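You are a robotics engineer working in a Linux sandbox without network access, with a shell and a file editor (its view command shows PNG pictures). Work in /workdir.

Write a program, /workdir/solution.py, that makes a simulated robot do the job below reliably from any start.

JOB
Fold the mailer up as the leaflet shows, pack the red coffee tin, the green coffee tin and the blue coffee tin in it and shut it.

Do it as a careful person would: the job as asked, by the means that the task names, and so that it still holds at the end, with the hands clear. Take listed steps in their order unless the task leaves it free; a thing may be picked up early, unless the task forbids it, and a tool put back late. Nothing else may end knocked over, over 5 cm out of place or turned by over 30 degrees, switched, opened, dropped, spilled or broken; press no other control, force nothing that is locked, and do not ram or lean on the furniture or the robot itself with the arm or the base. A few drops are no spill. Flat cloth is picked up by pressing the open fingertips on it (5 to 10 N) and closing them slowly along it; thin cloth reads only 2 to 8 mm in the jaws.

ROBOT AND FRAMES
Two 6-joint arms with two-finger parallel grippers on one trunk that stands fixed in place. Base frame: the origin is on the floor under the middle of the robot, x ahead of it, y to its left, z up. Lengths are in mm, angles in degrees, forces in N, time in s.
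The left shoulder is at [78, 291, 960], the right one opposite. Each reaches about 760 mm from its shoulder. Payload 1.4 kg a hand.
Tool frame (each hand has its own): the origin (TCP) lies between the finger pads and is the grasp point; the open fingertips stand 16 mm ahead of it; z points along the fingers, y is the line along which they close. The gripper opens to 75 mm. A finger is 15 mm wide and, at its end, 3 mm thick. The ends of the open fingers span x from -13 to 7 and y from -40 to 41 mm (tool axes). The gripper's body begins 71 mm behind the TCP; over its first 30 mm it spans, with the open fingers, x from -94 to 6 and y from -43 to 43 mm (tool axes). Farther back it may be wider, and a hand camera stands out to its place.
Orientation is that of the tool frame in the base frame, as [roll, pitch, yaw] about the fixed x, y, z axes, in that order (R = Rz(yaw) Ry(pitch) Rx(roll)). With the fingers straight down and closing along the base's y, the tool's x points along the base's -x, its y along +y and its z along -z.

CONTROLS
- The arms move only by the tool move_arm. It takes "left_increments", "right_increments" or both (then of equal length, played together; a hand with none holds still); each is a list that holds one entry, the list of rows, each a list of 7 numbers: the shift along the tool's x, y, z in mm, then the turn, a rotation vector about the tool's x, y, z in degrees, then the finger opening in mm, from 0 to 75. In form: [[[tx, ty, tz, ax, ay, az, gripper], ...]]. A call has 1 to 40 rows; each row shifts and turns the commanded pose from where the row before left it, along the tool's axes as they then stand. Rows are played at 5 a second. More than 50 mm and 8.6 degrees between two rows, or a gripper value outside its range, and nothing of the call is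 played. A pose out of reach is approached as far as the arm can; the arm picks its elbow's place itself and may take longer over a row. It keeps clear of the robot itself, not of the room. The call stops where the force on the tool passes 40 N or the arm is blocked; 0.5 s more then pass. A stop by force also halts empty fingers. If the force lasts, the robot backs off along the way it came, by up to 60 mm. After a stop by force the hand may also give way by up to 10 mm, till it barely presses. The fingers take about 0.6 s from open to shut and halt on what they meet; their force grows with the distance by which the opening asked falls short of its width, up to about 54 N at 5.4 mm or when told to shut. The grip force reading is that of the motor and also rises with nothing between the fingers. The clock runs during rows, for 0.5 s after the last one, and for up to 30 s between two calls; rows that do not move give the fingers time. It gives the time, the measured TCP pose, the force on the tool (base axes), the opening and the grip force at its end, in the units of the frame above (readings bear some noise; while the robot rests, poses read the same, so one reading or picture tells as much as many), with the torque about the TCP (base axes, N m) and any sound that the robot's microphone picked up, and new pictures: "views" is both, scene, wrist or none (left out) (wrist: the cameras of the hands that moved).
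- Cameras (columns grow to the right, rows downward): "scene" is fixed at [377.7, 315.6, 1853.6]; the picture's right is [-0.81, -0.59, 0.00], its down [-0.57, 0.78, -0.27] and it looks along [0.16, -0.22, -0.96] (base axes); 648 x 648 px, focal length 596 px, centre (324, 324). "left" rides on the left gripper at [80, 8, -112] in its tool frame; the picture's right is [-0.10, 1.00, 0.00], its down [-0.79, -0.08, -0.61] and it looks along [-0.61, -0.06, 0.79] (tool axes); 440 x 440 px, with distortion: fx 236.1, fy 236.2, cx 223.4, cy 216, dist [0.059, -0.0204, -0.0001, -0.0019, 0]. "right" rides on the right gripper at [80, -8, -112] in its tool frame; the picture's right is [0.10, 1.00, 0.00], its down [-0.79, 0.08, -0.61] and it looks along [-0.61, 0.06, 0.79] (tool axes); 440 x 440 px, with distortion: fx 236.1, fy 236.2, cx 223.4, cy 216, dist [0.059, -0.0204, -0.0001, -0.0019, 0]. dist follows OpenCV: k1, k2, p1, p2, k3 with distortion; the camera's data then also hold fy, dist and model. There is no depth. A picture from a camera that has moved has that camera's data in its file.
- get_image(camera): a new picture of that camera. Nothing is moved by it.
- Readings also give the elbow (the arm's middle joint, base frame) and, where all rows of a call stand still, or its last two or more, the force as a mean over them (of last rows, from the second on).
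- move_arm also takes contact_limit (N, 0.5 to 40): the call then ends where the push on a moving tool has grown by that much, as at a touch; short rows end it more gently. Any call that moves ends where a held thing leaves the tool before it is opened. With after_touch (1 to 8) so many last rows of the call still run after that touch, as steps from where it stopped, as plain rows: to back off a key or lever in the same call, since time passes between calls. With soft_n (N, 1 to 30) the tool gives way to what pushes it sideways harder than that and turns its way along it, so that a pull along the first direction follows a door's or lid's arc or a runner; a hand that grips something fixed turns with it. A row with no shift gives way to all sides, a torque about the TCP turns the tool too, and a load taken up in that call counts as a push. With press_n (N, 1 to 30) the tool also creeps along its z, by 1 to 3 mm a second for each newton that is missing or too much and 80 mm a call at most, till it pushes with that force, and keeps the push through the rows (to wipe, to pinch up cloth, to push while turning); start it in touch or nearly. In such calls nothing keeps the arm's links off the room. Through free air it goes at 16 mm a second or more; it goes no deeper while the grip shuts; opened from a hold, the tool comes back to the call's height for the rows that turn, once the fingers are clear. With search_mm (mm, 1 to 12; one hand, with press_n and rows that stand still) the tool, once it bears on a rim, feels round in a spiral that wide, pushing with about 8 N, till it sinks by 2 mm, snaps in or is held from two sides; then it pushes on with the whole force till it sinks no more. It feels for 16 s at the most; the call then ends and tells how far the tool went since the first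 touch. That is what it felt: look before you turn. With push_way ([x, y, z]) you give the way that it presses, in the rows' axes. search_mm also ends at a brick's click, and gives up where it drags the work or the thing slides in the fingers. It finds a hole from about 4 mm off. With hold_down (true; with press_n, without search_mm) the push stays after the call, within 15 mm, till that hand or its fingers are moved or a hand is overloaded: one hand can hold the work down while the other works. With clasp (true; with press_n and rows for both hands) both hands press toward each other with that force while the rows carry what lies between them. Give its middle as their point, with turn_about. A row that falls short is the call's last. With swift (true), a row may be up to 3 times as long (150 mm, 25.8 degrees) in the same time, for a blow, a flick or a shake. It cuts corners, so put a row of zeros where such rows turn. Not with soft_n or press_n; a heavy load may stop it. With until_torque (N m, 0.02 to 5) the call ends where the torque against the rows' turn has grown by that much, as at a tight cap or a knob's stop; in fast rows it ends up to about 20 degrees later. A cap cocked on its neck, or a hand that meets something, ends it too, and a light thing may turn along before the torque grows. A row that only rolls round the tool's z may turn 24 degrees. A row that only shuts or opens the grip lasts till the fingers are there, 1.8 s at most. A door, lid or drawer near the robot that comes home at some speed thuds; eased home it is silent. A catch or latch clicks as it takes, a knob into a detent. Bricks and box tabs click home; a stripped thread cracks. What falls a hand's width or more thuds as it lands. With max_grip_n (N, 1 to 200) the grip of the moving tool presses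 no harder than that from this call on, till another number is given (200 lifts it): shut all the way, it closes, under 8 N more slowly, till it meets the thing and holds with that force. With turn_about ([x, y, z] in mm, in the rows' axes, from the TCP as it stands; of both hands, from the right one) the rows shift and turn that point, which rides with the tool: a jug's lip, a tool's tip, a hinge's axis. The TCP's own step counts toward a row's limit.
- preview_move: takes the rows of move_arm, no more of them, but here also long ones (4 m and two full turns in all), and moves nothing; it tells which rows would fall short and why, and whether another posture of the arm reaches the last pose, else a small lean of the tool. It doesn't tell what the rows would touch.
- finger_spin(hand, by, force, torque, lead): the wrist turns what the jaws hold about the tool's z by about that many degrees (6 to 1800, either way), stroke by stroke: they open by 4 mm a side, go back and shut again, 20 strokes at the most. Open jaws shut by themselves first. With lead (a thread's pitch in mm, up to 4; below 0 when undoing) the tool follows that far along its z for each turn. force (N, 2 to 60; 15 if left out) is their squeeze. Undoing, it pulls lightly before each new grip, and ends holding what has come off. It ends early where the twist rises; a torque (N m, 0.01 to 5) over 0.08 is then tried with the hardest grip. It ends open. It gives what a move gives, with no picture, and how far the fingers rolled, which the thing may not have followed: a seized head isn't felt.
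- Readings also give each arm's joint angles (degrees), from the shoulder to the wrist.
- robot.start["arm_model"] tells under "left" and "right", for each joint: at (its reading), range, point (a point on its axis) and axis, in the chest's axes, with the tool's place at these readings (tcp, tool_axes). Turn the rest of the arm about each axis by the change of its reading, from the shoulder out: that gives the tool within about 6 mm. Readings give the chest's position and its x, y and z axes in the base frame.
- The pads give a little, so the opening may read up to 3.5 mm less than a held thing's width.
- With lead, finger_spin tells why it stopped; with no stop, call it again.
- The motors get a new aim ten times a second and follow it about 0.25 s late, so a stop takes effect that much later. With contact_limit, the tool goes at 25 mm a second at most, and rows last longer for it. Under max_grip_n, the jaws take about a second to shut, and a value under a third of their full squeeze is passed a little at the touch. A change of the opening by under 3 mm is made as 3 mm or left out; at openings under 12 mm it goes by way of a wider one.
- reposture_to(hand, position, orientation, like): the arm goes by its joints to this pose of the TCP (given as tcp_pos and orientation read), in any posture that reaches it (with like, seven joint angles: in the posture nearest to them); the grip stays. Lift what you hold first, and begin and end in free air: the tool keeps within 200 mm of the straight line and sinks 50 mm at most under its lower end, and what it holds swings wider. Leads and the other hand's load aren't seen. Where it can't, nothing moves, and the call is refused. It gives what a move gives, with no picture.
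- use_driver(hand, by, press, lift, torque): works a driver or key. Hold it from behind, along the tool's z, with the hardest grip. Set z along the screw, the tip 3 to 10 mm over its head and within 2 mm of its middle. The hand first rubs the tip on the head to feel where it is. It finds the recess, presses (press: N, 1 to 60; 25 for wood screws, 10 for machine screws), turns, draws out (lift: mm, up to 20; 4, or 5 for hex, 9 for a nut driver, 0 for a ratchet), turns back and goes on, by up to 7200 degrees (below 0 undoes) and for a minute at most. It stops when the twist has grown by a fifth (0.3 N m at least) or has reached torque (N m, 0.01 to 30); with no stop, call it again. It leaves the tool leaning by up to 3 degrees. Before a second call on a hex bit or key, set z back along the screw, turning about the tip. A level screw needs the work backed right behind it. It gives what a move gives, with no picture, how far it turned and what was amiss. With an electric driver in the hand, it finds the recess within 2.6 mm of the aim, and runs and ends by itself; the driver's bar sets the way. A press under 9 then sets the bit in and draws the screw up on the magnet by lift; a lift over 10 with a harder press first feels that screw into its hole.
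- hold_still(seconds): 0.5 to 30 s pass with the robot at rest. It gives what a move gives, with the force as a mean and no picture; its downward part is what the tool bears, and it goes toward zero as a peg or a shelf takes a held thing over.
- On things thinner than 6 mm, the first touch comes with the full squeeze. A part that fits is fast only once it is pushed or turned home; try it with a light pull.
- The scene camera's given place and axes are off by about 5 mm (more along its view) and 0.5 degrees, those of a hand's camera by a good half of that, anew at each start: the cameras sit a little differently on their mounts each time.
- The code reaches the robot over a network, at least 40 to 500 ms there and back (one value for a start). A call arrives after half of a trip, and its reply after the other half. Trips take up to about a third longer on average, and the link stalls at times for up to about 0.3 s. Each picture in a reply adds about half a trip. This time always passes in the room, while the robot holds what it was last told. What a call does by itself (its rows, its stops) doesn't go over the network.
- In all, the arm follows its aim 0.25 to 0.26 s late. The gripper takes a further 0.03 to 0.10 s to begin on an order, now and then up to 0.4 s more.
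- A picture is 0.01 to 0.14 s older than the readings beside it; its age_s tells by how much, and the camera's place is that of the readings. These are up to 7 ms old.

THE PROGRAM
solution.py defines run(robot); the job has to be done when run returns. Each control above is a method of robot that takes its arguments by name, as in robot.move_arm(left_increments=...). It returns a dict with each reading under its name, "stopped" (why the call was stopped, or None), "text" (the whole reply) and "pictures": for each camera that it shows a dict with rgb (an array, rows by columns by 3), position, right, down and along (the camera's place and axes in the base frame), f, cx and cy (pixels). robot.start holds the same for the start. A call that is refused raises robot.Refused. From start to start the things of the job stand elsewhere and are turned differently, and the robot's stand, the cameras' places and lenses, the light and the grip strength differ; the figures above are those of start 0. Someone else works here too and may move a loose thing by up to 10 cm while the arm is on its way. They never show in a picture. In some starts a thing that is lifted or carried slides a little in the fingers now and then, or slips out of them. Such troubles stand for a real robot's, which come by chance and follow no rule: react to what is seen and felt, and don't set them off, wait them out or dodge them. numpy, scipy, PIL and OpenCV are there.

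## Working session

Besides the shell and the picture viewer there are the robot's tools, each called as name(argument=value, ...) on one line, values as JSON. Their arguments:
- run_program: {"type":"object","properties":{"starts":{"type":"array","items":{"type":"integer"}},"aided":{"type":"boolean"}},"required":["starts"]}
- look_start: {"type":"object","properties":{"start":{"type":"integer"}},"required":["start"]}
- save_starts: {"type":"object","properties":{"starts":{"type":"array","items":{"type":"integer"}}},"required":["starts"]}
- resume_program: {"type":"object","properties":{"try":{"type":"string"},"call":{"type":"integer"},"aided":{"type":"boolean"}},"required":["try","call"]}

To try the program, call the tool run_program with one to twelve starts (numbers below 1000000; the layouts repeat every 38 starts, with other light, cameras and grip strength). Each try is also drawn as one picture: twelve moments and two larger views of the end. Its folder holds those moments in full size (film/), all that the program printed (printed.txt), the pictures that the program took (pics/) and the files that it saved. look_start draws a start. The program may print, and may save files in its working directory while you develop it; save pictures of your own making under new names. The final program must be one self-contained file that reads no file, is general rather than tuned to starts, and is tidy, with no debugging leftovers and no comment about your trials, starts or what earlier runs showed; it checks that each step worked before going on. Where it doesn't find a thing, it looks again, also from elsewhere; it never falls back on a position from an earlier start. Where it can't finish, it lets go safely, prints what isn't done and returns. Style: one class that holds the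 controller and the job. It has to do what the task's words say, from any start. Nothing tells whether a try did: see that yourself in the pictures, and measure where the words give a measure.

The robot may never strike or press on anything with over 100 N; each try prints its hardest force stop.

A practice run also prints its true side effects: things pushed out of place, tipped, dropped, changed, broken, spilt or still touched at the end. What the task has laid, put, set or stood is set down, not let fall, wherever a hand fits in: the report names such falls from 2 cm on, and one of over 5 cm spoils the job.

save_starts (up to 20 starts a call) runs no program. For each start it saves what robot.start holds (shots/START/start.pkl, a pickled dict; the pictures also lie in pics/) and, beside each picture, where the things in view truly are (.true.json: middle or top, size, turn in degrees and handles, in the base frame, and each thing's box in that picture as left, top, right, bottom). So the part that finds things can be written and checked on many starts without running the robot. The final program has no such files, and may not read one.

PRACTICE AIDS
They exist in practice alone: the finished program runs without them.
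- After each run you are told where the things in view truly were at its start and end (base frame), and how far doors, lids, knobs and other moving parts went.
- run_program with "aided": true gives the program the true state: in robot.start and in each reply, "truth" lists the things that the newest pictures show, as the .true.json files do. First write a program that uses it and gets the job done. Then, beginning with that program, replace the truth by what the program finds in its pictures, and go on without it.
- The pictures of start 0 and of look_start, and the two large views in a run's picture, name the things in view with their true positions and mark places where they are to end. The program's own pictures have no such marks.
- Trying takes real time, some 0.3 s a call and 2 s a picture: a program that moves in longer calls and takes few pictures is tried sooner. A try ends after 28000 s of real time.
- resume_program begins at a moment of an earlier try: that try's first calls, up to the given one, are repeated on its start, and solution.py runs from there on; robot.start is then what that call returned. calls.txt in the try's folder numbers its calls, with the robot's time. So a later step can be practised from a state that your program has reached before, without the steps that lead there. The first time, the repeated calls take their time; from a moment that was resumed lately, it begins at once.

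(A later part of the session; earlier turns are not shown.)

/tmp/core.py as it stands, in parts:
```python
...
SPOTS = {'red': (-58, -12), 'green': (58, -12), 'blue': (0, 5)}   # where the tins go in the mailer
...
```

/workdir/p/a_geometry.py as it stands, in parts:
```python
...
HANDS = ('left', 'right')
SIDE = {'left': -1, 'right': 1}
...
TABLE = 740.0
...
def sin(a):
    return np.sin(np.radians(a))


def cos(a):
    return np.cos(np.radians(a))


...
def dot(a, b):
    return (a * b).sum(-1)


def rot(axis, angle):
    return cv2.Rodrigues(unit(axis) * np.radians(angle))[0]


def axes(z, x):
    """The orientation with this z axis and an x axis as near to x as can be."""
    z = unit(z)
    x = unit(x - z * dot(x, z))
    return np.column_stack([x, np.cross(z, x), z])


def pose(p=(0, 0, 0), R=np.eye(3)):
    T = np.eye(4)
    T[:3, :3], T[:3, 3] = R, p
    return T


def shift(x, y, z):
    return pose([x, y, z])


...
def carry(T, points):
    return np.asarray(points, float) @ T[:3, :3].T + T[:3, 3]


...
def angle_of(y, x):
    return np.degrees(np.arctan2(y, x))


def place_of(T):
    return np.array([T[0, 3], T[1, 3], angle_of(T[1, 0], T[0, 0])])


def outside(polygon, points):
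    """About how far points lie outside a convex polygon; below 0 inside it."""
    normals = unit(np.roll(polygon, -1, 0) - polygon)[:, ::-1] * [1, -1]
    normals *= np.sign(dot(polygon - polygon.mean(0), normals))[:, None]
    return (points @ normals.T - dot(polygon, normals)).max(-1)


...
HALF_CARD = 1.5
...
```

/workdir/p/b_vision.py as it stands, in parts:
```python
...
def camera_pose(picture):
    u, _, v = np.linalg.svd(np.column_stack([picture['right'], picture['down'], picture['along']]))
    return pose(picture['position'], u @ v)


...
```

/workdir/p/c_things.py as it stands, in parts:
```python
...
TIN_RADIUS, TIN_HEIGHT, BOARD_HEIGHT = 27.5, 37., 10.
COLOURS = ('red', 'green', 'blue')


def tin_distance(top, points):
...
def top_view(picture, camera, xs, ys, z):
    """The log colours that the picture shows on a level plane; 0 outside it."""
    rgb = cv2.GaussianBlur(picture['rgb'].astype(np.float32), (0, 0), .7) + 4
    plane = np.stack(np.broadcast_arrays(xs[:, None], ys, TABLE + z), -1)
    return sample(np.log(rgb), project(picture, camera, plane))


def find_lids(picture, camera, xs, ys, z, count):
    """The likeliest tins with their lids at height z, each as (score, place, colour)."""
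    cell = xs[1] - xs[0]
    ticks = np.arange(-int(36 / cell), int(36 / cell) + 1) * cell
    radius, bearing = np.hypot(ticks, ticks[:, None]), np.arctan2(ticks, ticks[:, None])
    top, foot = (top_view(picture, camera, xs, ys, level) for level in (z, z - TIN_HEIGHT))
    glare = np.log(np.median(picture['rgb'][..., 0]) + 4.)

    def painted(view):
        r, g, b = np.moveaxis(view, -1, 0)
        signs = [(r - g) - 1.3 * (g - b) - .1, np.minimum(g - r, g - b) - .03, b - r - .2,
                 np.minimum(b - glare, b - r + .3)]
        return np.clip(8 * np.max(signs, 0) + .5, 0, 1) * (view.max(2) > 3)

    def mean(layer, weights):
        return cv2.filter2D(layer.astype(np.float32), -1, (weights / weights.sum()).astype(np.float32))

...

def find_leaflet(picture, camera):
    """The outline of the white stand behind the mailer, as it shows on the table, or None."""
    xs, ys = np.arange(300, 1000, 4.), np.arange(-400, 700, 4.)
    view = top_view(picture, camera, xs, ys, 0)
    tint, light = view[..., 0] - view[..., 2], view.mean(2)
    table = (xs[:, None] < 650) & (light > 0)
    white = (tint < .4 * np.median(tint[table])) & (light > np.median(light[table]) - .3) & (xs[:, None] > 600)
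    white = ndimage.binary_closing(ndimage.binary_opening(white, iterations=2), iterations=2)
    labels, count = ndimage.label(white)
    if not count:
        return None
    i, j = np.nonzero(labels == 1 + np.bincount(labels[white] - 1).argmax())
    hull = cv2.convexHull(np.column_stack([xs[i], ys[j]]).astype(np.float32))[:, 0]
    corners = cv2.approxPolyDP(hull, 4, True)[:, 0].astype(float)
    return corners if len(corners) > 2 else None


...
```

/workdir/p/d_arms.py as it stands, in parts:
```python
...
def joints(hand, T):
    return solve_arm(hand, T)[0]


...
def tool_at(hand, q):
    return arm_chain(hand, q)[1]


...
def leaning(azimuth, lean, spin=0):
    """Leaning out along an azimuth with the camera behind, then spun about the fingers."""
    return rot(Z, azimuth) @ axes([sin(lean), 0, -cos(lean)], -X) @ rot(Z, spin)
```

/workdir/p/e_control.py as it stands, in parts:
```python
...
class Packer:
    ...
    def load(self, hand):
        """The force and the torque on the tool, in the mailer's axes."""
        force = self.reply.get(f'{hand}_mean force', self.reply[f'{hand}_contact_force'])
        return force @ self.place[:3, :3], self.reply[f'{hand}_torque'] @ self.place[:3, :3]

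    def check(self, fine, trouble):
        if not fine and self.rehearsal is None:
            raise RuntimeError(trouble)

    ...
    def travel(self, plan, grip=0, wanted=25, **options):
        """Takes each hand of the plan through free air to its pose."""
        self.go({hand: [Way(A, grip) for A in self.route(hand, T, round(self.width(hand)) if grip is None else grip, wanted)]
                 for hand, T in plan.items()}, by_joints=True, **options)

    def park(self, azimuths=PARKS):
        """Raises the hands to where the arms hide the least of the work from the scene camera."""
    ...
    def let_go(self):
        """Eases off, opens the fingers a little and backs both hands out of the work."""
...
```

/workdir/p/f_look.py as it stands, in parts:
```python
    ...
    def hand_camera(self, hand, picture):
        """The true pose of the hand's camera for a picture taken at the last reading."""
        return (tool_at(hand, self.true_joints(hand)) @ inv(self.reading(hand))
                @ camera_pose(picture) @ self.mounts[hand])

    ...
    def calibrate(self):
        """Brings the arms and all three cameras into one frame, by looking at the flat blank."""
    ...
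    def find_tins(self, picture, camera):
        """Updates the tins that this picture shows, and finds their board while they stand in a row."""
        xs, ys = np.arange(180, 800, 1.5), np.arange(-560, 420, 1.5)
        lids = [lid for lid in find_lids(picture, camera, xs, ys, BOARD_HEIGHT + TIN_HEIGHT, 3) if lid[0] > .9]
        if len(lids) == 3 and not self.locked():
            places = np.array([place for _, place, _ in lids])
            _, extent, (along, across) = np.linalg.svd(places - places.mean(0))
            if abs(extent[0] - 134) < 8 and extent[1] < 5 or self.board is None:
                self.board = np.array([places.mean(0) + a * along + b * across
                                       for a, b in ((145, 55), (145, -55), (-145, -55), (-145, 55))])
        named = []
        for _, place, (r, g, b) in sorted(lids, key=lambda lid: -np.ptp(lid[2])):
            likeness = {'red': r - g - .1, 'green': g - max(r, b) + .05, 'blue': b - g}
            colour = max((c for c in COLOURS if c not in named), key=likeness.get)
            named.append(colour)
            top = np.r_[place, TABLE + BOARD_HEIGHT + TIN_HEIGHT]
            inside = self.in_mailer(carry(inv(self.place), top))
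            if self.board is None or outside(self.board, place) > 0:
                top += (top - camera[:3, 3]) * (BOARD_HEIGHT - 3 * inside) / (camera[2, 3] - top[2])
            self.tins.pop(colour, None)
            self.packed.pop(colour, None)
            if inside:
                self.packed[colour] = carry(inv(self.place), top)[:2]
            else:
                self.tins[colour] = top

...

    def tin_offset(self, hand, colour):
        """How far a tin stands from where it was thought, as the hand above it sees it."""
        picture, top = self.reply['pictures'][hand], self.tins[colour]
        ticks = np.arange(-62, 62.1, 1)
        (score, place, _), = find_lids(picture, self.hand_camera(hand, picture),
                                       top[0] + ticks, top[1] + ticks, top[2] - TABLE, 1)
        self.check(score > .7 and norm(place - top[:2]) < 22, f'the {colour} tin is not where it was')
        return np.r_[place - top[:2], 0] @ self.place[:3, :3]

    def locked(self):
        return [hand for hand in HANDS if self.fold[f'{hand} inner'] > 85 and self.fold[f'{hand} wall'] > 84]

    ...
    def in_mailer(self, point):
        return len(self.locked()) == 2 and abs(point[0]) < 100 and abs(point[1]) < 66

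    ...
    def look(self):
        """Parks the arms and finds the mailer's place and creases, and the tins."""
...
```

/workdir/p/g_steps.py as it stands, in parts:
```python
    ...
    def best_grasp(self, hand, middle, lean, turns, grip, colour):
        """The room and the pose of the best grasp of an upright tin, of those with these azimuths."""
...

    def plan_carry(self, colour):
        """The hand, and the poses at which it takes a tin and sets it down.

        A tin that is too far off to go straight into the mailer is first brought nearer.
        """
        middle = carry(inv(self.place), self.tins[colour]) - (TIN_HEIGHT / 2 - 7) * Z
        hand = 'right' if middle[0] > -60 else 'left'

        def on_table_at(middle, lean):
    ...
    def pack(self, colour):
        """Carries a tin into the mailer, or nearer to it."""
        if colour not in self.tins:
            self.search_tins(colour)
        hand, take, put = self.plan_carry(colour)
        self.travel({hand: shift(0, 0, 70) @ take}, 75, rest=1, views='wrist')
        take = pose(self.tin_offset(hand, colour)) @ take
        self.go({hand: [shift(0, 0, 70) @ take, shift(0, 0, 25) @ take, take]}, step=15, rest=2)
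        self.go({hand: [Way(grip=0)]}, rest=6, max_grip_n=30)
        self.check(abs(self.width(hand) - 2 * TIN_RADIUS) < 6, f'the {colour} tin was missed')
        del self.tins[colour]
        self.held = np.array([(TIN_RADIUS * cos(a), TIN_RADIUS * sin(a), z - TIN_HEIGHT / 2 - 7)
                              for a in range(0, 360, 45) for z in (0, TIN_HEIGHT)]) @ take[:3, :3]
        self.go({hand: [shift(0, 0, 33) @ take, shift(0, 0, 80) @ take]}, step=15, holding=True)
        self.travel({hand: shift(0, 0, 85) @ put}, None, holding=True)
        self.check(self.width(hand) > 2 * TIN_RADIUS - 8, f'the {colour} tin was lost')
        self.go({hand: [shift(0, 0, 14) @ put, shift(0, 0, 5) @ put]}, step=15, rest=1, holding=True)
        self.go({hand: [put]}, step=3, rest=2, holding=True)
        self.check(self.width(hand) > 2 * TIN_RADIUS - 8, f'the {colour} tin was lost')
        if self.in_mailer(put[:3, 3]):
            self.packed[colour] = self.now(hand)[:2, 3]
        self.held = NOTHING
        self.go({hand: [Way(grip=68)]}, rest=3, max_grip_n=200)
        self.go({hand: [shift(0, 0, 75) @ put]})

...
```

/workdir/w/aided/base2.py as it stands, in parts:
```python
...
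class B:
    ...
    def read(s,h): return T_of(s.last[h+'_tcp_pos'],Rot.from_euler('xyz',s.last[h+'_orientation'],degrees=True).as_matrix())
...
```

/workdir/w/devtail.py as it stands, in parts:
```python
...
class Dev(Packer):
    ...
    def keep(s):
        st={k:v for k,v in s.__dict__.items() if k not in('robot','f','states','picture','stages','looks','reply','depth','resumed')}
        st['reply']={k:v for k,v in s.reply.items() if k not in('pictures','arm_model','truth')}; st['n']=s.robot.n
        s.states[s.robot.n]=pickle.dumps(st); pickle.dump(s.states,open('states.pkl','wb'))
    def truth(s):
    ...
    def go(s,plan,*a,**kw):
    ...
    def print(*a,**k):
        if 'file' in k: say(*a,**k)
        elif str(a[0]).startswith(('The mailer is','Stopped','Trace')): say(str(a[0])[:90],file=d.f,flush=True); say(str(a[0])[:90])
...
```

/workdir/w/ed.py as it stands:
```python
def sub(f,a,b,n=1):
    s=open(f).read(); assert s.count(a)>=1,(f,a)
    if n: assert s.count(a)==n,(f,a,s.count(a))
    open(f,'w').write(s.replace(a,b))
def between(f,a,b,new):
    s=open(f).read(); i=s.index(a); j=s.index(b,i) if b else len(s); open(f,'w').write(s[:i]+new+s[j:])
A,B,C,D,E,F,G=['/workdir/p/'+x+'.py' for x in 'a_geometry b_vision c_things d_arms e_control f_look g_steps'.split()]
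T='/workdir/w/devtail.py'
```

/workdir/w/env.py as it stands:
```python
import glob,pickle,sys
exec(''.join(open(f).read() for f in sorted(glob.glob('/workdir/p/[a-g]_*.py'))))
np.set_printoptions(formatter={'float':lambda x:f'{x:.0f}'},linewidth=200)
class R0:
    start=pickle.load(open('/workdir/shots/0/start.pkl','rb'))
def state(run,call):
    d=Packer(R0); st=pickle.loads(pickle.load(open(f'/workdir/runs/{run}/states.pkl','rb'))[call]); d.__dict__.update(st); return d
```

View /workdir/w/m.png

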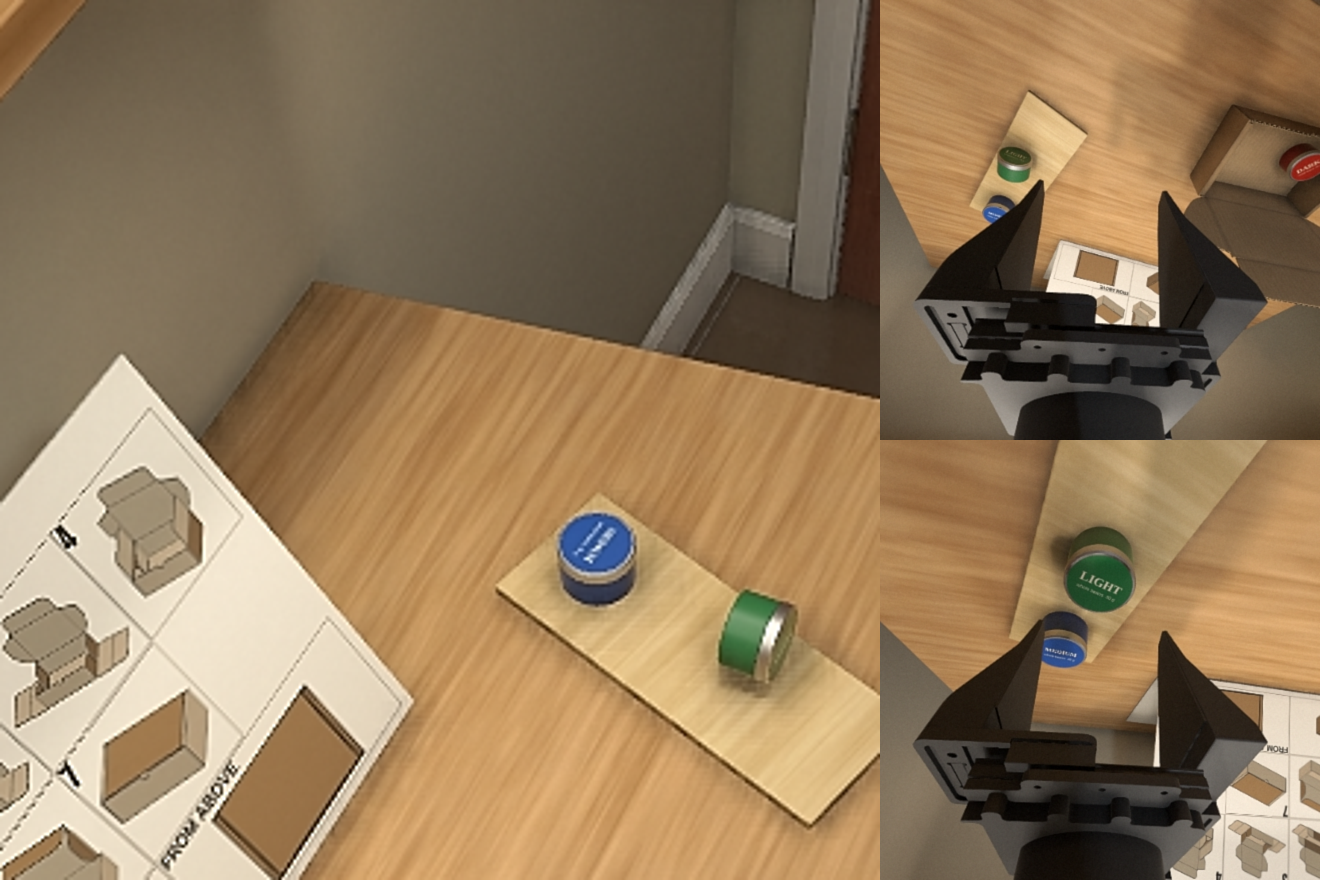

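```bash
cd /workdir; grep -H -B1 "!! \[.*left the tool" runs/0*/log.txt | grep -v "!! \[" | grep -v '^--' | cut -c1-150 | head -30; grep -l "pack the blue" runs/0*/log.txt | wc -l; grep -h -c "left the tool" runs/059*/calls.txt | tr '\n' ' '; tail -3 runs/059_start52/calls.txt | cut -c1-200; grep -H -E "pack:(13|15|16|17) " runs/059*/log.txt | awk '{print $1,$3,$(NF-2),$(NF-3)}' | cut -c10-60 | grep -o "w[0-9]*" | sort | uniq -c
```

```text
runs/059_start52/log.txt- 354 pack:13 r [432 141 100] e [0.0 0.0 0.0] F [-0.1 -2.1 -1.1] w44  | @-1,1,-1
17
0 0 0 0 0 0 0 0 0 0 372 1017.2 s reposture_to
373 1019.2 s move_arm
374 1021.2 s move_arm
      1 w44
     14 w53
     52 w54
```

```bash
cd /workdir; grep -h "^#   tins" runs/059*/log.txt | grep "'blue': array(\[[-0-9. ]*,[-0-9. ]*\])" | sed 's/array//g' | cut -c1-220; python3 - <<'EOF'
import json,glob
t=json.load(open(sorted(glob.glob('/workdir/shots/0/pics/*scene*.true.json'))[0]))
t=t if isinstance(t,list) else t.get('things',t)
for x in t:
    if 'tin' in x['name']: print(x)
print({x['name'] for x in t if not x['name'].startswith('mailer')})
EOF
```

```text
#   tins {} {'red': ([-66, -12]), 'blue': ([-3.0, 10]), 'green': ([55, -13])} [(([-63, -15, 21]), 0), (([54, -13, 21]), 0), (([-1.3, 7.2, 21]), 0)]
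#   tins {} {'red': ([-57, -19]), 'blue': ([1.6, 7.2]), 'green': ([55, -14])} [(([-56, -18, 21]), 0), (([56, -15, 21]), 0), (([1.9, 7.1, 21]), 0)]
#   tins {} {'red': ([-60, -3.5]), 'blue': ([-5.7, 16]), 'green': ([53, -11])} [(([-58, -1.9, 21]), 0), (([53, -9.8, 21]), 0), (([-6.1, 15, 21]), 0)]
#   tins {} {'red': ([-55, -19]), 'blue': ([1.5, 9.5]), 'green': ([59, -15])} [(([-54, -15, 21]), 0), (([57, -13, 21]), 0), (([5.7, 11, 21]), 0)]
#   tins {} {'red': ([-61, -16]), 'blue': ([-2.7, 4.4]), 'green': ([52, -16])} [(([-58, -14, 21]), 0), (([51, -12, 21]), 0), (([-4.4, 7.9, 21]), 0)]
#   tins {} {'red': ([-54, -16]), 'blue': ([2.6, 5.4]), 'green': ([55, -17])} [(([-56, -14, 21]), 0), (([55, -14, 21]), 0), (([3.7, 7.6, 21]), 0)]
#   tins {} {'red': ([-61, -22]), 'blue': ([-3.0, 3.8]), 'green': ([57, -15])} [(([-57, -20, 21]), 0), (([58, -15, 21]), 0), (([-5.5, 4.6, 21]), 0)]
{'name': 'coffee tin', 'centre': [682.0, -241.0, 768.0], 'size': [55.0, 55.0, 37.0], 'yaw': -139.0, 'tilt': 0, 'foot_top_z': [750.0, 787.0], 'box': [352, 154, 379, 186]}
{'name': 'coffee tin', 'centre': [609.0, -180.0, 768.0], 'size': [55.0, 55.0, 37.0], 'yaw': -130.0, 'tilt': 0, 'foot_top_z': [750.0, 787.0], 'box': [363, 195, 392, 228]}
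{'name': 'coffee tin', 'centre': [536.0, -119.0, 768.0], 'size': [55.0, 55.0, 37.0], 'yaw': -121.0, 'tilt': 0, 'foot_top_z': [750.0, 787.0], 'box': [375, 238, 405, 271]}
{'coffee tin'}
```

```bash
cd /workdir; python3 - <<'EOF'
exec(open('w/ed.py').read())
sub(C,'''def find_lids(picture''','''def paint_of(view):
    """How much each spot of a view looks like the red, the green and the blue paint."""
    r, g, b = np.moveaxis(view, -1, 0)
    signs = np.array([(r - g) - 1.3 * (g - b) - .1, np.minimum(g - r, g - b) - .03, b - r - .2])
    return np.clip(8 * signs + .5, 0, 1) * (view.max(2) > 3)


def find_lids(picture''')
sub(C,'''        r, g, b = np.moveaxis(view, -1, 0)
        signs = [(r - g) - 1.3 * (g - b) - .1, np.minimum(g - r, g - b) - .03, b - r - .2,
                 np.minimum(b - glare, b - r + .3)]
        return np.clip(8 * np.max(signs, 0) + .5, 0, 1) * (view.max(2) > 3)
''','''        shine = np.minimum(view[..., 2] - glare, view[..., 2] - view[..., 0] + .3)
        return np.maximum(paint_of(view).max(0), np.clip(8 * shine + .5, 0, 1))
''')
sub(C,'''def find_leaflet(''','''def draw_tin(eye, middle, lid, plane, ticks):
    """Where a tin shows paint and where bare metal, on a level plane round a point."""
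    ring = np.array([(cos(a), sin(a), 0) for a in range(0, 360, 15)]) @ axes(lid, X + Z).T
    parts = [(1, TIN_RADIUS, -TIN_HEIGHT / 2, 10), (2, TIN_RADIUS, 10, TIN_HEIGHT / 2),
             (1, TIN_RADIUS - 3, TIN_HEIGHT / 2)]
    canvas = np.zeros((len(ticks), len(ticks)), np.uint8)
    for kind, radius, *ends in parts if dot(eye - middle, lid) > TIN_HEIGHT / 2 else parts[1::-1]:
        points = np.concatenate([middle + end * lid + radius * ring for end in ends])
        points = eye + (points - eye) * (eye[2] - plane[2]) / (eye[2] - points[:, 2:]) - plane
        cells = np.round((points[:, 1::-1] - ticks[0]) / (ticks[1] - ticks[0])).astype(np.int32)
        cv2.fillConvexPoly(canvas, cv2.convexHull(cells), kind)
    return np.dstack([canvas == 1, canvas == 2]).astype(np.float32)


def find_fallen(picture, camera, xs, ys, level, colour):
    """A tin of this colour, however it rests at this level: score, its top, and the way to its lid."""
    z, cell = level + TIN_RADIUS, xs[1] - xs[0]
    paint = paint_of(top_view(picture, camera, xs, ys, z))[COLOURS.index(colour)]
    blob = ndimage.gaussian_filter(paint, 12 / cell) - ndimage.gaussian_filter(paint, 30 / cell)
    i, j = np.unravel_index(blob.argmax(), blob.shape)
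    near, ticks = np.array([xs[i], ys[j], TABLE + z]), np.arange(-110, 110.1)
    view = top_view(picture, camera, near[0] + ticks, near[1] + ticks, z)
    paint, tint = paint_of(view)[COLOURS.index(colour)], abs(view[..., 0] - view[..., 2])
    metal = np.clip(2.5 - 3 * tint / (np.median(tint) + .01), 0, 1) * (1 - paint)
    layers = np.dstack([2 * paint - 1, metal - paint - .2]).astype(np.float32)
    fits = []
    for lid in [Z, -Z] + [rot(Z, a) @ X for a in range(0, 360, 6)]:
        half = TIN_HEIGHT / 2 if lid[2] else TIN_RADIUS
        middle = near + (half - TIN_RADIUS) * Z
        drawn = draw_tin(camera[:3, 3], middle, lid, near, ticks[25:-25])
        match = cv2.matchTemplate(layers, drawn, cv2.TM_CCORR)
        off = np.array(np.unravel_index(match.argmax(), match.shape)) - 25
        fits.append((match.max(), match.max() / max(drawn.sum(), 1), middle + [*off, half], lid))
    return max(fits, key=lambda fit: fit[0])[1:]


def find_leaflet(''')
EOF
cat > w/fl.py <<'EOF'
exec(open('/workdir/w/env.py').read())
import json,time
from PIL import Image
np.set_printoptions(formatter={'float':lambda x:f'{x:.2f}' if abs(x)<2 else f'{x:.0f}'},linewidth=200)
d=state('059_start52',360)
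def load(n):
    j=json.load(open(f'runs/059_start52/pics/{n}.json')); j['rgb']=np.array(Image.open(f'runs/059_start52/pics/{n}.png'))[...,:3]; return j
looks=pickle.load(open('runs/059_start52/looks.pkl','rb')); p=looks[-1][1]
xs, ys = np.arange(180, 800, 1.5), np.arange(-560, 420, 1.5)
for c in COLOURS:
    t=time.time(); print(c,find_fallen(p,d.camera,xs,ys,10,c),time.time()-t)
print([(t['centre'],t['yaw'],t['tilt']) for t in looks[-1][3] if 'tin' in t['name']])
print(json.load(open('runs/059_start52/pics/386_right.json')).keys())
EOF
python3 w/fl.py
```

```text
red (np.float32(0.6913557), array([358, 149, 787]), array([0.00, 0.00, 1.00])) 0.28198790550231934
green (np.float32(0.459804), array([534, -321, 805]), array([-0.95, -0.31, 0.00])) 0.2574636936187744
blue (np.float32(0.50704557), array([658, -338, 787]), array([0.00, 0.00, 1.00])) 0.25237536430358887
[([361.0, 151.0, 761.0], 153.0, 0), ([540.0, -317.0, 777.0], 91.0, 89), ([670.0, -334.0, 768.0], 82.0, 0)]
dict_keys(['position', 'right', 'down', 'along', 'f', 'cx', 'cy', 'fy', 'dist', 'model', 'age_s'])
```

```bash
cd /workdir; ls shots | wc -l; cat > w/fl2.py <<'EOF'
exec(open('/workdir/w/env.py').read())
import json,time,os
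xs, ys = np.arange(180, 800, 1.5), np.arange(-560, 420, 1.5)
for s in sorted(map(int,os.listdir('shots')))[:60]:
    st=pickle.load(open(f'shots/{s}/start.pkl','rb')); p=st['pictures']['scene']; cam=camera_pose(p)
    t=json.load(open(sorted(glob.glob(f'shots/{s}/pics/*scene*.true.json'))[0])); t=t if isinstance(t,list) else t.get('things',t)
    tins=[x for x in t if 'tin' in x['name']]
    q=dict(p); q['rgb']=p['rgb'].copy()
    for x in tins:
        l,u,r,b=x['box']; q['rgb'][max(u-3,0):b+4,max(l-3,0):r+4]=(190,150,100)
    o=[]
    for c in COLOURS:
        sc,top,lid=find_fallen(p,cam,xs,ys,10,c); e=min([norm(top[:2]-x['centre'][:2]) for x in tins]+[999])
        o.append(f"{sc:.2f}{'LUD'[int(lid[2])]}{'' if e<25 else '!'}/{find_fallen(q,cam,xs,ys,10,c)[0]:.2f}")
    print(s,len(tins),*o,end=' | ' if s%3<2 else '\n')
EOF
python3 w/fl2.py
```

```text
38
0 3 0.62U/-0.53 0.55U/-0.47 0.54U/-0.59 | 1 3 0.63L/-0.49 0.35U/-0.48 0.54U/-0.83 | 2 3 0.58U/-0.62 0.59U/-0.56 0.57U/-0.79
3 3 0.55L/-0.47 0.55U/-0.38 0.54U/-0.59 | 4 3 0.49L/-0.25 0.51U/-0.51 0.52U/-0.66 | 5 3 0.62L/-0.14 0.53U/-0.55 0.51U/-0.61
6 3 0.44L/-0.61 0.27U/-0.39 0.47U/-0.79 | 7 3 0.70U/-0.13 -0.35L/-0.55 0.38U/-0.61 | 8 3 0.48L/-0.66 0.56U/-0.32 0.25U/-0.72
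9 3 0.50U/-0.61 0.58U/-0.44 0.48U/-0.61 | 10 3 0.56L/-0.46 0.06L/-0.49 0.05L/-0.60 | 11 3 0.60D/-0.67 0.58U/-0.41 0.55U/-0.58Traceback (most recent call last):
  File "/workdir/w/fl2.py", line 10, in <module>
    l,u,r,b=x['box']; q['rgb'][max(u-3,0):b+4,max(l-3,0):r+4]=(190,150,100)
            ~^^^^^^^
KeyError: 'box'
```

```bash
cd /workdir; cat > w/fl3.py <<'EOF'
exec(open('/workdir/w/env.py').read())
import json
rows=[]
for s in (1,3,5,6,7,10):
    st=pickle.load(open(f'shots/{s}/start.pkl','rb')); p=st['pictures']['scene']; cam=camera_pose(p)
    t=json.load(open(sorted(glob.glob(f'shots/{s}/pics/*scene*.true.json'))[0])); t=t if isinstance(t,list) else t.get('things',t)
    row=[]
    for x in [x for x in t if 'tin' in x['name']]:
        k=np.arange(-55,55,.75); v=top_view(p,cam,x['centre'][0]+k,x['centre'][1]+k,37)
        row+=[np.clip(np.exp(v),0,255),255*np.moveaxis(paint_of(v),0,-1)]
    rows.append(np.hstack(row))
cv2.imwrite('w/m.png',np.vstack(rows)[...,::-1].astype(np.uint8))
EOF
python3 w/fl3.py
```

```text
(no output)
```

View /workdir/w/m.png

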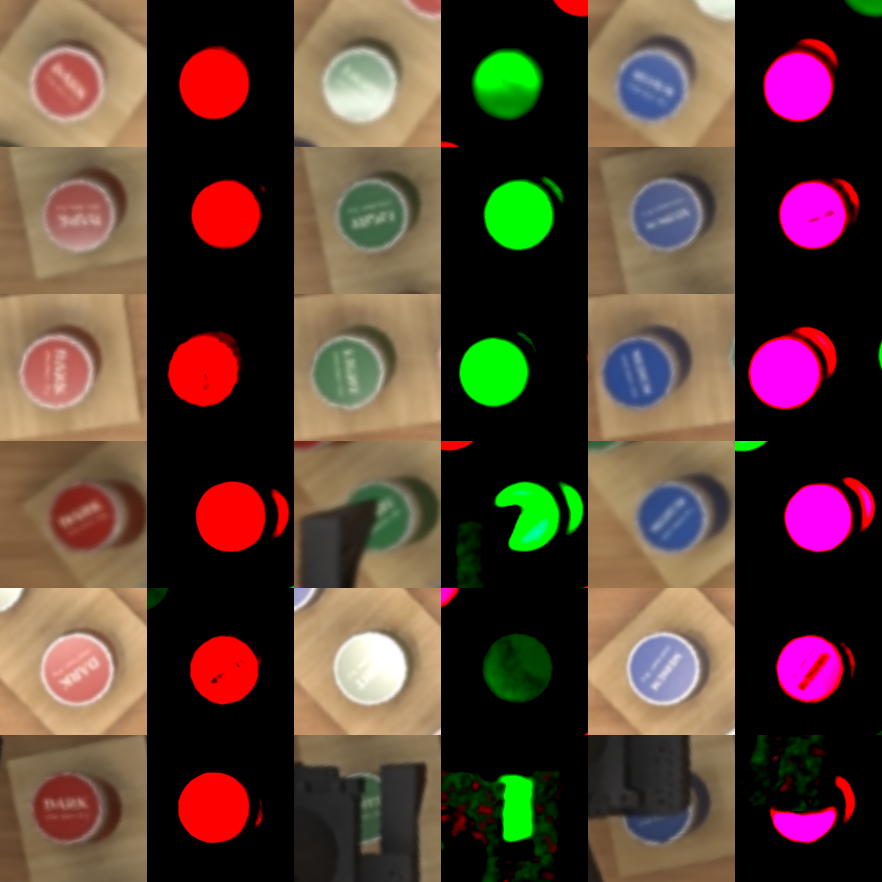

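```bash
cd /workdir; python3 - <<'EOF'
exec(open('w/ed.py').read())
sub(C,'''    signs = np.array([(r - g) - 1.3 * (g - b) - .1, np.minimum(g - r, g - b) - .03, b - r - .2])
    return np.clip(8 * signs + .5, 0, 1) * (view.max(2) > 3)
''','''    signs = np.array([np.minimum((r - g) - 1.3 * (g - b) - .1, r - b), np.minimum(g - r, g - b) - .03, b - r - .2])
    return np.clip(8 * signs + .5, 0, 1) * (view.max(2) > 3)
''')
sub(C,'''        shine = np.minimum(view[..., 2] - glare, view[..., 2] - view[..., 0] + .3)
        return np.maximum(paint_of(view).max(0), np.clip(8 * shine + .5, 0, 1))
''','''        r, g, b = np.moveaxis(view, -1, 0)
        pale = np.maximum((r - g) - 1.3 * (g - b) - .1, np.minimum(b - glare, b - r + .3))
        return np.maximum(paint_of(view).max(0), np.clip(8 * pale + .5, 0, 1) * (view.max(2) > 3))
''')
between(C,'def draw_tin(','def find_leaflet(','''def draw_tin(eye, middle, lid, plane, ticks):
    """Where a tin shows paint that faces up, bare metal, and upright faces, on a level plane round a point."""
    ring = np.array([(cos(a), sin(a), 0) for a in range(0, 360, 15)]) @ axes(lid, X + Z).T
    half, front = TIN_HEIGHT / 2, np.sign(dot(eye - middle, lid))
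    parts = ([(3, -half, half), (1, half)] if lid[2] else
             [(1, -half, 10), (2, 10, half)][::int(front)] + [(3, front * half)] * bool(abs(dot(eye - middle, lid)) > half))
    canvas = np.zeros((len(ticks), len(ticks)), np.uint8)
    for kind, *ends in parts:
        points = np.concatenate([middle + end * lid + TIN_RADIUS * ring for end in ends])
        points = eye + (points - eye) * (eye[2] - plane[2]) / (eye[2] - points[:, 2:]) - plane
        cv2.fillConvexPoly(canvas, cv2.convexHull(np.round(points[:, 1::-1] - ticks[0]).astype(np.int32)), kind)
    return (canvas[..., None] == [1, 2, 3]).astype(np.float32)


def find_fallen(picture, camera, xs, ys, level, colour):
    """A tin of this colour, on its side or upright at this level: score, its top, and the way to its lid."""
    z, cell = level + TIN_RADIUS, xs[1] - xs[0]
    paint = paint_of(top_view(picture, camera, xs, ys, z))[COLOURS.index(colour)]
    blob = ndimage.gaussian_filter(paint, 12 / cell) - ndimage.gaussian_filter(paint, 30 / cell)
    i, j = np.unravel_index(blob.argmax(), blob.shape)
    near, ticks = np.array([xs[i], ys[j], TABLE + z]), np.arange(-110, 110.1)
    view = top_view(picture, camera, near[0] + ticks, near[1] + ticks, z)
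    paint, tint, light = paint_of(view)[COLOURS.index(colour)], abs(view[..., 0] - view[..., 2]), view.mean(2)
    metal = np.clip(2.5 - 3 * tint / (np.median(tint) + .01), 0, 1) * (1 - paint)
    dark = np.clip(3 * (np.median(light) - light) - .6, 0, 1)
    layers = np.dstack([2 * paint - 1, 1.5 * metal - paint - .2, np.maximum(paint, dark) - .3]).astype(np.float32)
    fits = []
    for lid in [Z] + [rot(Z, a) @ X for a in range(0, 360, 6)]:
        half = TIN_HEIGHT / 2 if lid[2] else TIN_RADIUS
        middle = near + (half - TIN_RADIUS) * Z
        drawn = draw_tin(camera[:3, 3], middle, lid, near, ticks[25:-25])
        match = cv2.matchTemplate(layers, drawn, cv2.TM_CCORR)
        off = np.array(np.unravel_index(match.argmax(), match.shape)) - 25
        fits.append((match.max(), match.max() / max(drawn.sum(), 1), middle + [*off, half], lid))
    return max(fits, key=lambda fit: fit[0])[1:]


''')
sub(C,'''COLOURS = ('red', 'green', 'blue')
''','''COLOURS = ('red', 'green', 'blue')
WORKTOP = np.arange(180, 800, 1.5), np.arange(-560, 420, 1.5)   # where tins are looked for
''')
sub(F,'''        xs, ys = np.arange(180, 800, 1.5), np.arange(-560, 420, 1.5)
        lids = [lid for lid in find_lids(picture, camera, xs, ys, BOARD''','''        lids = [lid for lid in find_lids(picture, camera, *WORKTOP, BOARD''')
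between(F,'''            top = np.r_[place, TABLE + BOARD''','''    def locked(self)''','''            self.note_tin(colour, np.r_[place, TABLE + BOARD_HEIGHT + TIN_HEIGHT], camera)

    def level_at(self, point):
        """The height over the table of what a tin rests on there."""
        if self.in_mailer(carry(inv(self.place), point)):
            return 2 * HALF_CARD
        return BOARD_HEIGHT * (self.board is not None and outside(self.board, point[:2]) < 0)

    def note_tin(self, colour, top, camera):
        """Notes a tin whose top was found as if it stood on the board."""
        top = top + (top - camera[:3, 3]) * (BOARD_HEIGHT - self.level_at(top)) / (camera[2, 3] - top[2])
        local = carry(inv(self.place), top)
        self.tins.pop(colour, None)
        self.packed.pop(colour, None)
        if self.in_mailer(local):
            self.packed[colour] = local[:2]
        else:
            self.tins[colour] = top

    def search_tins(self, colour):
        """Looks for a tin that has fallen over or is hidden, from above and then with the hands' cameras."""
        def found(picture, camera):
            self.find_tins(picture, camera)
            if colour not in {**self.tins, **self.packed}:
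                score, top, _ = find_fallen(picture, camera, *WORKTOP, BOARD_HEIGHT, colour)
                if score > .15:
                    self.note_tin(colour, top, camera)
            self.check(colour not in self.packed, f'the {colour} tin is in the mailer already')
            return colour in self.tins

        if found(self.picture, self.camera):
            return
        for hand in HANDS[::-1]:
            for azimuth in (15, -15, -45):
                T = tool_at(hand, np.array([-SIDE[hand] * azimuth, 15, 75, 85, 0, 0.]))
                self.travel({hand: inv(self.place) @ T}, 75, rest=1, views='wrist')
                picture = self.reply['pictures'][hand]
                if found(picture, self.hand_camera(hand, picture)):
                    return self.park()
            self.park()
        raise LookupError(f'the {colour} tin was not found')

    def sight_tin(self, hand, colour):
        """Corrects a tin's place by the picture from the hand above it, and gives the way to its lid."""
        picture, top = self.reply['pictures'][hand], self.tins.pop(colour)
        camera, level = self.hand_camera(hand, picture), self.level_at(top)
        xs, ys = top[:2, None] + np.arange(-62, 62.1, 1)
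        (score, place, _), = find_lids(picture, camera, xs, ys, level + TIN_HEIGHT, 1)
        seen, lid = np.r_[place, TABLE + level + TIN_HEIGHT], Z
        if score < 1:
            other, *fallen = find_fallen(picture, camera, xs, ys, level, colour)
            if other > .15 and (score < .7 or not fallen[1][2]):
                score, (seen, lid) = 1, fallen
        self.check(score > .7 and norm((seen - top)[:2]) < 30, f'the {colour} tin is not where it was')
        self.tins[colour] = seen
        return lid @ self.place[:3, :3]

''')
between(G,'''    def plan_carry(self''','''        self.go({hand: [shift(0, 0, 70) @ take, shift(0, 0, 25)''','''    def table_grasp(self, hand, middle, lean, colour):
        ahead = joints(hand, self.place @ pose(middle, axes(-Z, X)))[0] - place_of(self.place)[2]
        return self.best_grasp(hand, middle, lean, ahead + np.arange(-60, 61, 15), 75, colour)

    def set_aside(self, hand, height, lean, colour):
        """The pose at which the hand sets a tin down on free table beside the mailer."""
        spots = [np.array([x, self.place[1, 3] - SIDE[hand] * y, TABLE]) for y in range(210, 391, 30)
                 for x in np.arange(self.nearest + 70, 500, 30)]
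        grasps = [self.table_grasp(hand, carry(inv(self.place), p) + height * Z, lean, colour)
                  for p in spots if self.keep_off(p) > TIN_RADIUS + 20]
        self.check(grasps, 'there is no room to set the tin down')
        return max(grasps, key=lambda grasp: grasp[0] - .005 * norm(grasp[1][:2, 3]))[1]

    def plan_carry(self, colour):
        """The hand, and the poses at which it takes an upright tin and sets it down.

        A tin that is too far off to go straight into the mailer is first brought nearer.
        """
        middle = carry(inv(self.place), self.tins[colour]) - (TIN_HEIGHT / 2 - 7) * Z
        hand = 'right' if middle[0] > -60 else 'left'
        spots = np.array([(x, y) for x in range(-56, 57, 4) for y in range(-17, 11, 3)])
        spot = max(spots, key=lambda p: min([57] + [norm(p - other) for other in self.packed.values()])
                   - .1 * norm(p - SPOTS[colour]))

        def inside(lean):
            return self.best_grasp(hand, np.r_[spot, TIN_HEIGHT / 2 + 9] + 3 * SIDE[hand] * X, lean,
                                   90 + 90 * SIDE[hand] + np.arange(-20, 21, 5), 68, colour)

        takes = [(lean, *self.table_grasp(hand, middle, lean, colour)) for lean in range(0, 51, 5)]
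        plans = [(min(room, there) - .05 * lean, take, put)
                 for lean, room, take in takes if room > 0 and lean <= 35 for there, put in [inside(lean)]]
        room, take, put = max(plans, key=lambda plan: plan[0], default=(-1, None, None))
        if room > 1:
            return hand, take, put
        lean, room, take = max(takes, key=lambda t: t[1] - .15 * t[0])
        self.check(room > -3, f'the {colour} tin is out of reach')
        return hand, take, self.set_aside(hand, TIN_HEIGHT / 2 + 6, lean, colour)

    def plan_righting(self, hand, colour, lid):
        """The poses at which the hand takes a tin that lies on its side and sets it down nearly upright.

        Where the wrist cannot turn it that far, the tin is first laid down in a better place.
        """
        middle, plans = carry(inv(self.place), self.tins[colour]) - TIN_RADIUS * Z, []
        for way in (1, -1):
            for lean in range(-30, 51, 5):
                turns = angle_of(way * lid[1], way * lid[0]) + np.arange(-12, 13, 6)
                room, take = self.best_grasp(hand, middle, lean, turns, 75, colour)
                turn = np.clip(lean + 75 * way, -25, 47) - lean
                turn *= abs(turn) >= 55
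                plans.append((min(room, 5) + .04 * abs(turn), room, take, lean, turn))
        _, room, take, lean, turn = max(plans, key=lambda plan: plan[0])
        self.check(room > -3, f'the {colour} tin is out of reach')
        return take, self.set_aside(hand, TIN_HEIGHT / 2 * sin(abs(turn)) + TIN_RADIUS * cos(turn), lean + turn, colour)

    def pack(self, colour):
        """Carries a tin into the mailer, or nearer to it."""
        if colour not in self.tins:
            self.search_tins(colour)
        hand, take, put = self.plan_carry(colour)
        self.travel({hand: shift(0, 0, 70) @ take}, 75, rest=1, views='wrist')
        lid = self.sight_tin(hand, colour)
        if lid[2]:
            take[:3, 3] = carry(inv(self.place), self.tins[colour]) - (TIN_HEIGHT / 2 - 7) * Z
        else:
            take, put = self.plan_righting(hand, colour, lid)
            self.travel({hand: shift(0, 0, 70) @ take}, 75)
''')
between(T,'    def tin_offset(','    def plan_carry','''    def sight_tin(s,h,c):
        s.truth(); was=s.tins[c]; p=s.reply['pictures'][h]; cam=s.hand_camera(h,p)
        s.sights=getattr(s,'sights',[])+[(s.robot.n,p,cam,was,s.level_at(was),c,s.ttins,s.gauge)]; pickle.dump(s.sights,open('sights.pkl','wb'))
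        lid=super().sight_tin(h,c); t=min(s.ttins,key=lambda t:norm(carry(s.gauge,t['centre'])-s.tins[c]),default=None)
        s.p('  tin seen',s.tins[c],'off',s.tins[c]-was,'lid',s.place[:3,:3]@lid,*(('true',carry(s.gauge,t['centre'])-s.tins[c],t['tilt']) if t else ())); return lid
    def plan_righting(s,h,c,lid):
        take,put=super().plan_righting(h,c,lid); s.p(f'  righting leans {np.degrees(np.arcsin(-take[2,0])):.0f} {np.degrees(np.arcsin(-put[2,0])):.0f}',take[:3,3],put[:3,3],f'room {s.room(h,take,75,12,but=c):.0f} {s.room(h,put,68,12,but=c):.0f}'); return take,put
''')
sub(T,"'depth','resumed')}","'depth','resumed','sights')}")
EOF
cat w/build.py; cat > w/harness.py <<'EOF'


class Lay(Dev):
    def keep_off(s,points,but=None):
        d=super().keep_off(points,but)
        if getattr(s,'laying',0):
            near=carry(inv(s.place),points)
            d=np.minimum(d,np.hypot(np.maximum(np.maximum(abs(near[...,0])-238,abs(near[...,1]-92)-222),0),np.maximum(near[...,2],0)))
        return d
    def plan_carry(s,c):
        hand='right'; middle=carry(inv(s.place),s.tins[c])-(TIN_HEIGHT/2-7)*Z
        lean,room,take=max([(l,*s.table_grasp(hand,middle,l,c)) for l in range(0,51,5)],key=lambda t:t[1]-.15*t[0])
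        if not s.tipping: return hand,take,s.set_aside(hand,TIN_HEIGHT/2+6,lean,c)
        opts=[(l,*s.table_grasp(hand,middle,l,c)) for l in (45,-25)]; opts=[o for o in opts if o[1]>2]
        s.check(opts,'cannot lay it'); lean,room,take=opts[s.rng.integers(len(opts))]
        for _ in range(3000):
            p=np.array([s.rng.uniform(330,620),s.rng.uniform(-420,50),TABLE])
            if s.board is not None and abs(outside(s.board,p[:2]))<35: continue
            lv=s.level_at(p)
            if s.keep_off(p+[0,0,60],c)<35 or min([norm((t-p)[:2]) for k,t in s.tins.items() if k!=c])<80 or abs(carry(inv(s.place),p)[0])<280: continue
            put=pose(carry(inv(s.place),p)+(lv+35)*Z,leaning(s.rng.uniform(0,360),20-lean))
            if min(s.room(hand,shift(0,0,z)@put,75,12,but=c) for z in (0,85))>4: return hand,take,put
        s.check(False,'nowhere to lay it')
    def work(s):
        s.calibrate(); s.laying=1; s.rng=np.random.default_rng(int(s.place[0,3])); s.scenes=[]
        for c in COLOURS*2:
            for s.tipping in (1,0,0):
                s.name='pack'; s.p('==','lay' if s.tipping else 'right',c)
                try: s.pack(c)
                except (RuntimeError,LookupError) as e: s.p('  failed',e); s.let_go()
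                s.look(); s.scenes.append((s.robot.n,{k:v for k,v in s.picture.items() if k!='layers'},s.camera,c,s.ttins,s.gauge)); pickle.dump(s.scenes,open('scenes.pkl','wb'))
                if all(t['tilt']<20 for t in s.ttins): break
            else: return
Dev0=Dev; Dev=Lay
EOF
```

```text
"""build.py [final] [until=..] [watch=a,b] [shots=1] [resume=try@call]"""
import sys,glob,pickle
o=dict(a.split('=') for a in sys.argv[1:] if '=' in a)
src=''.join(open(f).read() for f in sorted(glob.glob('/workdir/p/[a-g]_*.py')))
if 'final' not in sys.argv:
    res=None
    if 'resume' in o:
        t,c=o['resume'].split('@'); res=pickle.load(open(glob.glob(f'/workdir/runs/{t}*/states.pkl')[0],'rb'))[int(c)]
    src+=f"\nRESUME={res!r}\nUNTIL={o.get('until')!r}\nWATCH={o.get('watch','').split(',')!r}\nRETRIES={int(o.get('retries',99))}\nSHOTS={int(o.get('shots',1))}\n"+open('/workdir/w/devtail.py').read()
compile(src,'solution.py','exec'); open('/workdir/solution.py','w').write(src)
```

```bash
cd /workdir; python3 w/build.py shots=0 && cat w/harness.py >> solution.py && python3 -c "import ast;ast.parse(open('solution.py').read())"; python3 w/fl.py
```

```text
red (np.float32(0.58280426), array([357, 151, 787]), array([0.00, 0.00, 1.00])) 0.45925045013427734
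green (np.float32(0.62460285), array([530, -320, 805]), array([-1.00, 0.00, 0.00])) 0.4357261657714844
blue (np.float32(0.5527181), array([656, -336, 805]), array([0.41, -0.91, 0.00])) 0.41141581535339355
[([361.0, 151.0, 761.0], 153.0, 0), ([540.0, -317.0, 777.0], 91.0, 89), ([670.0, -334.0, 768.0], 82.0, 0)]
dict_keys(['position', 'right', 'down', 'along', 'f', 'cx', 'cy', 'fy', 'dist', 'model', 'age_s'])
```

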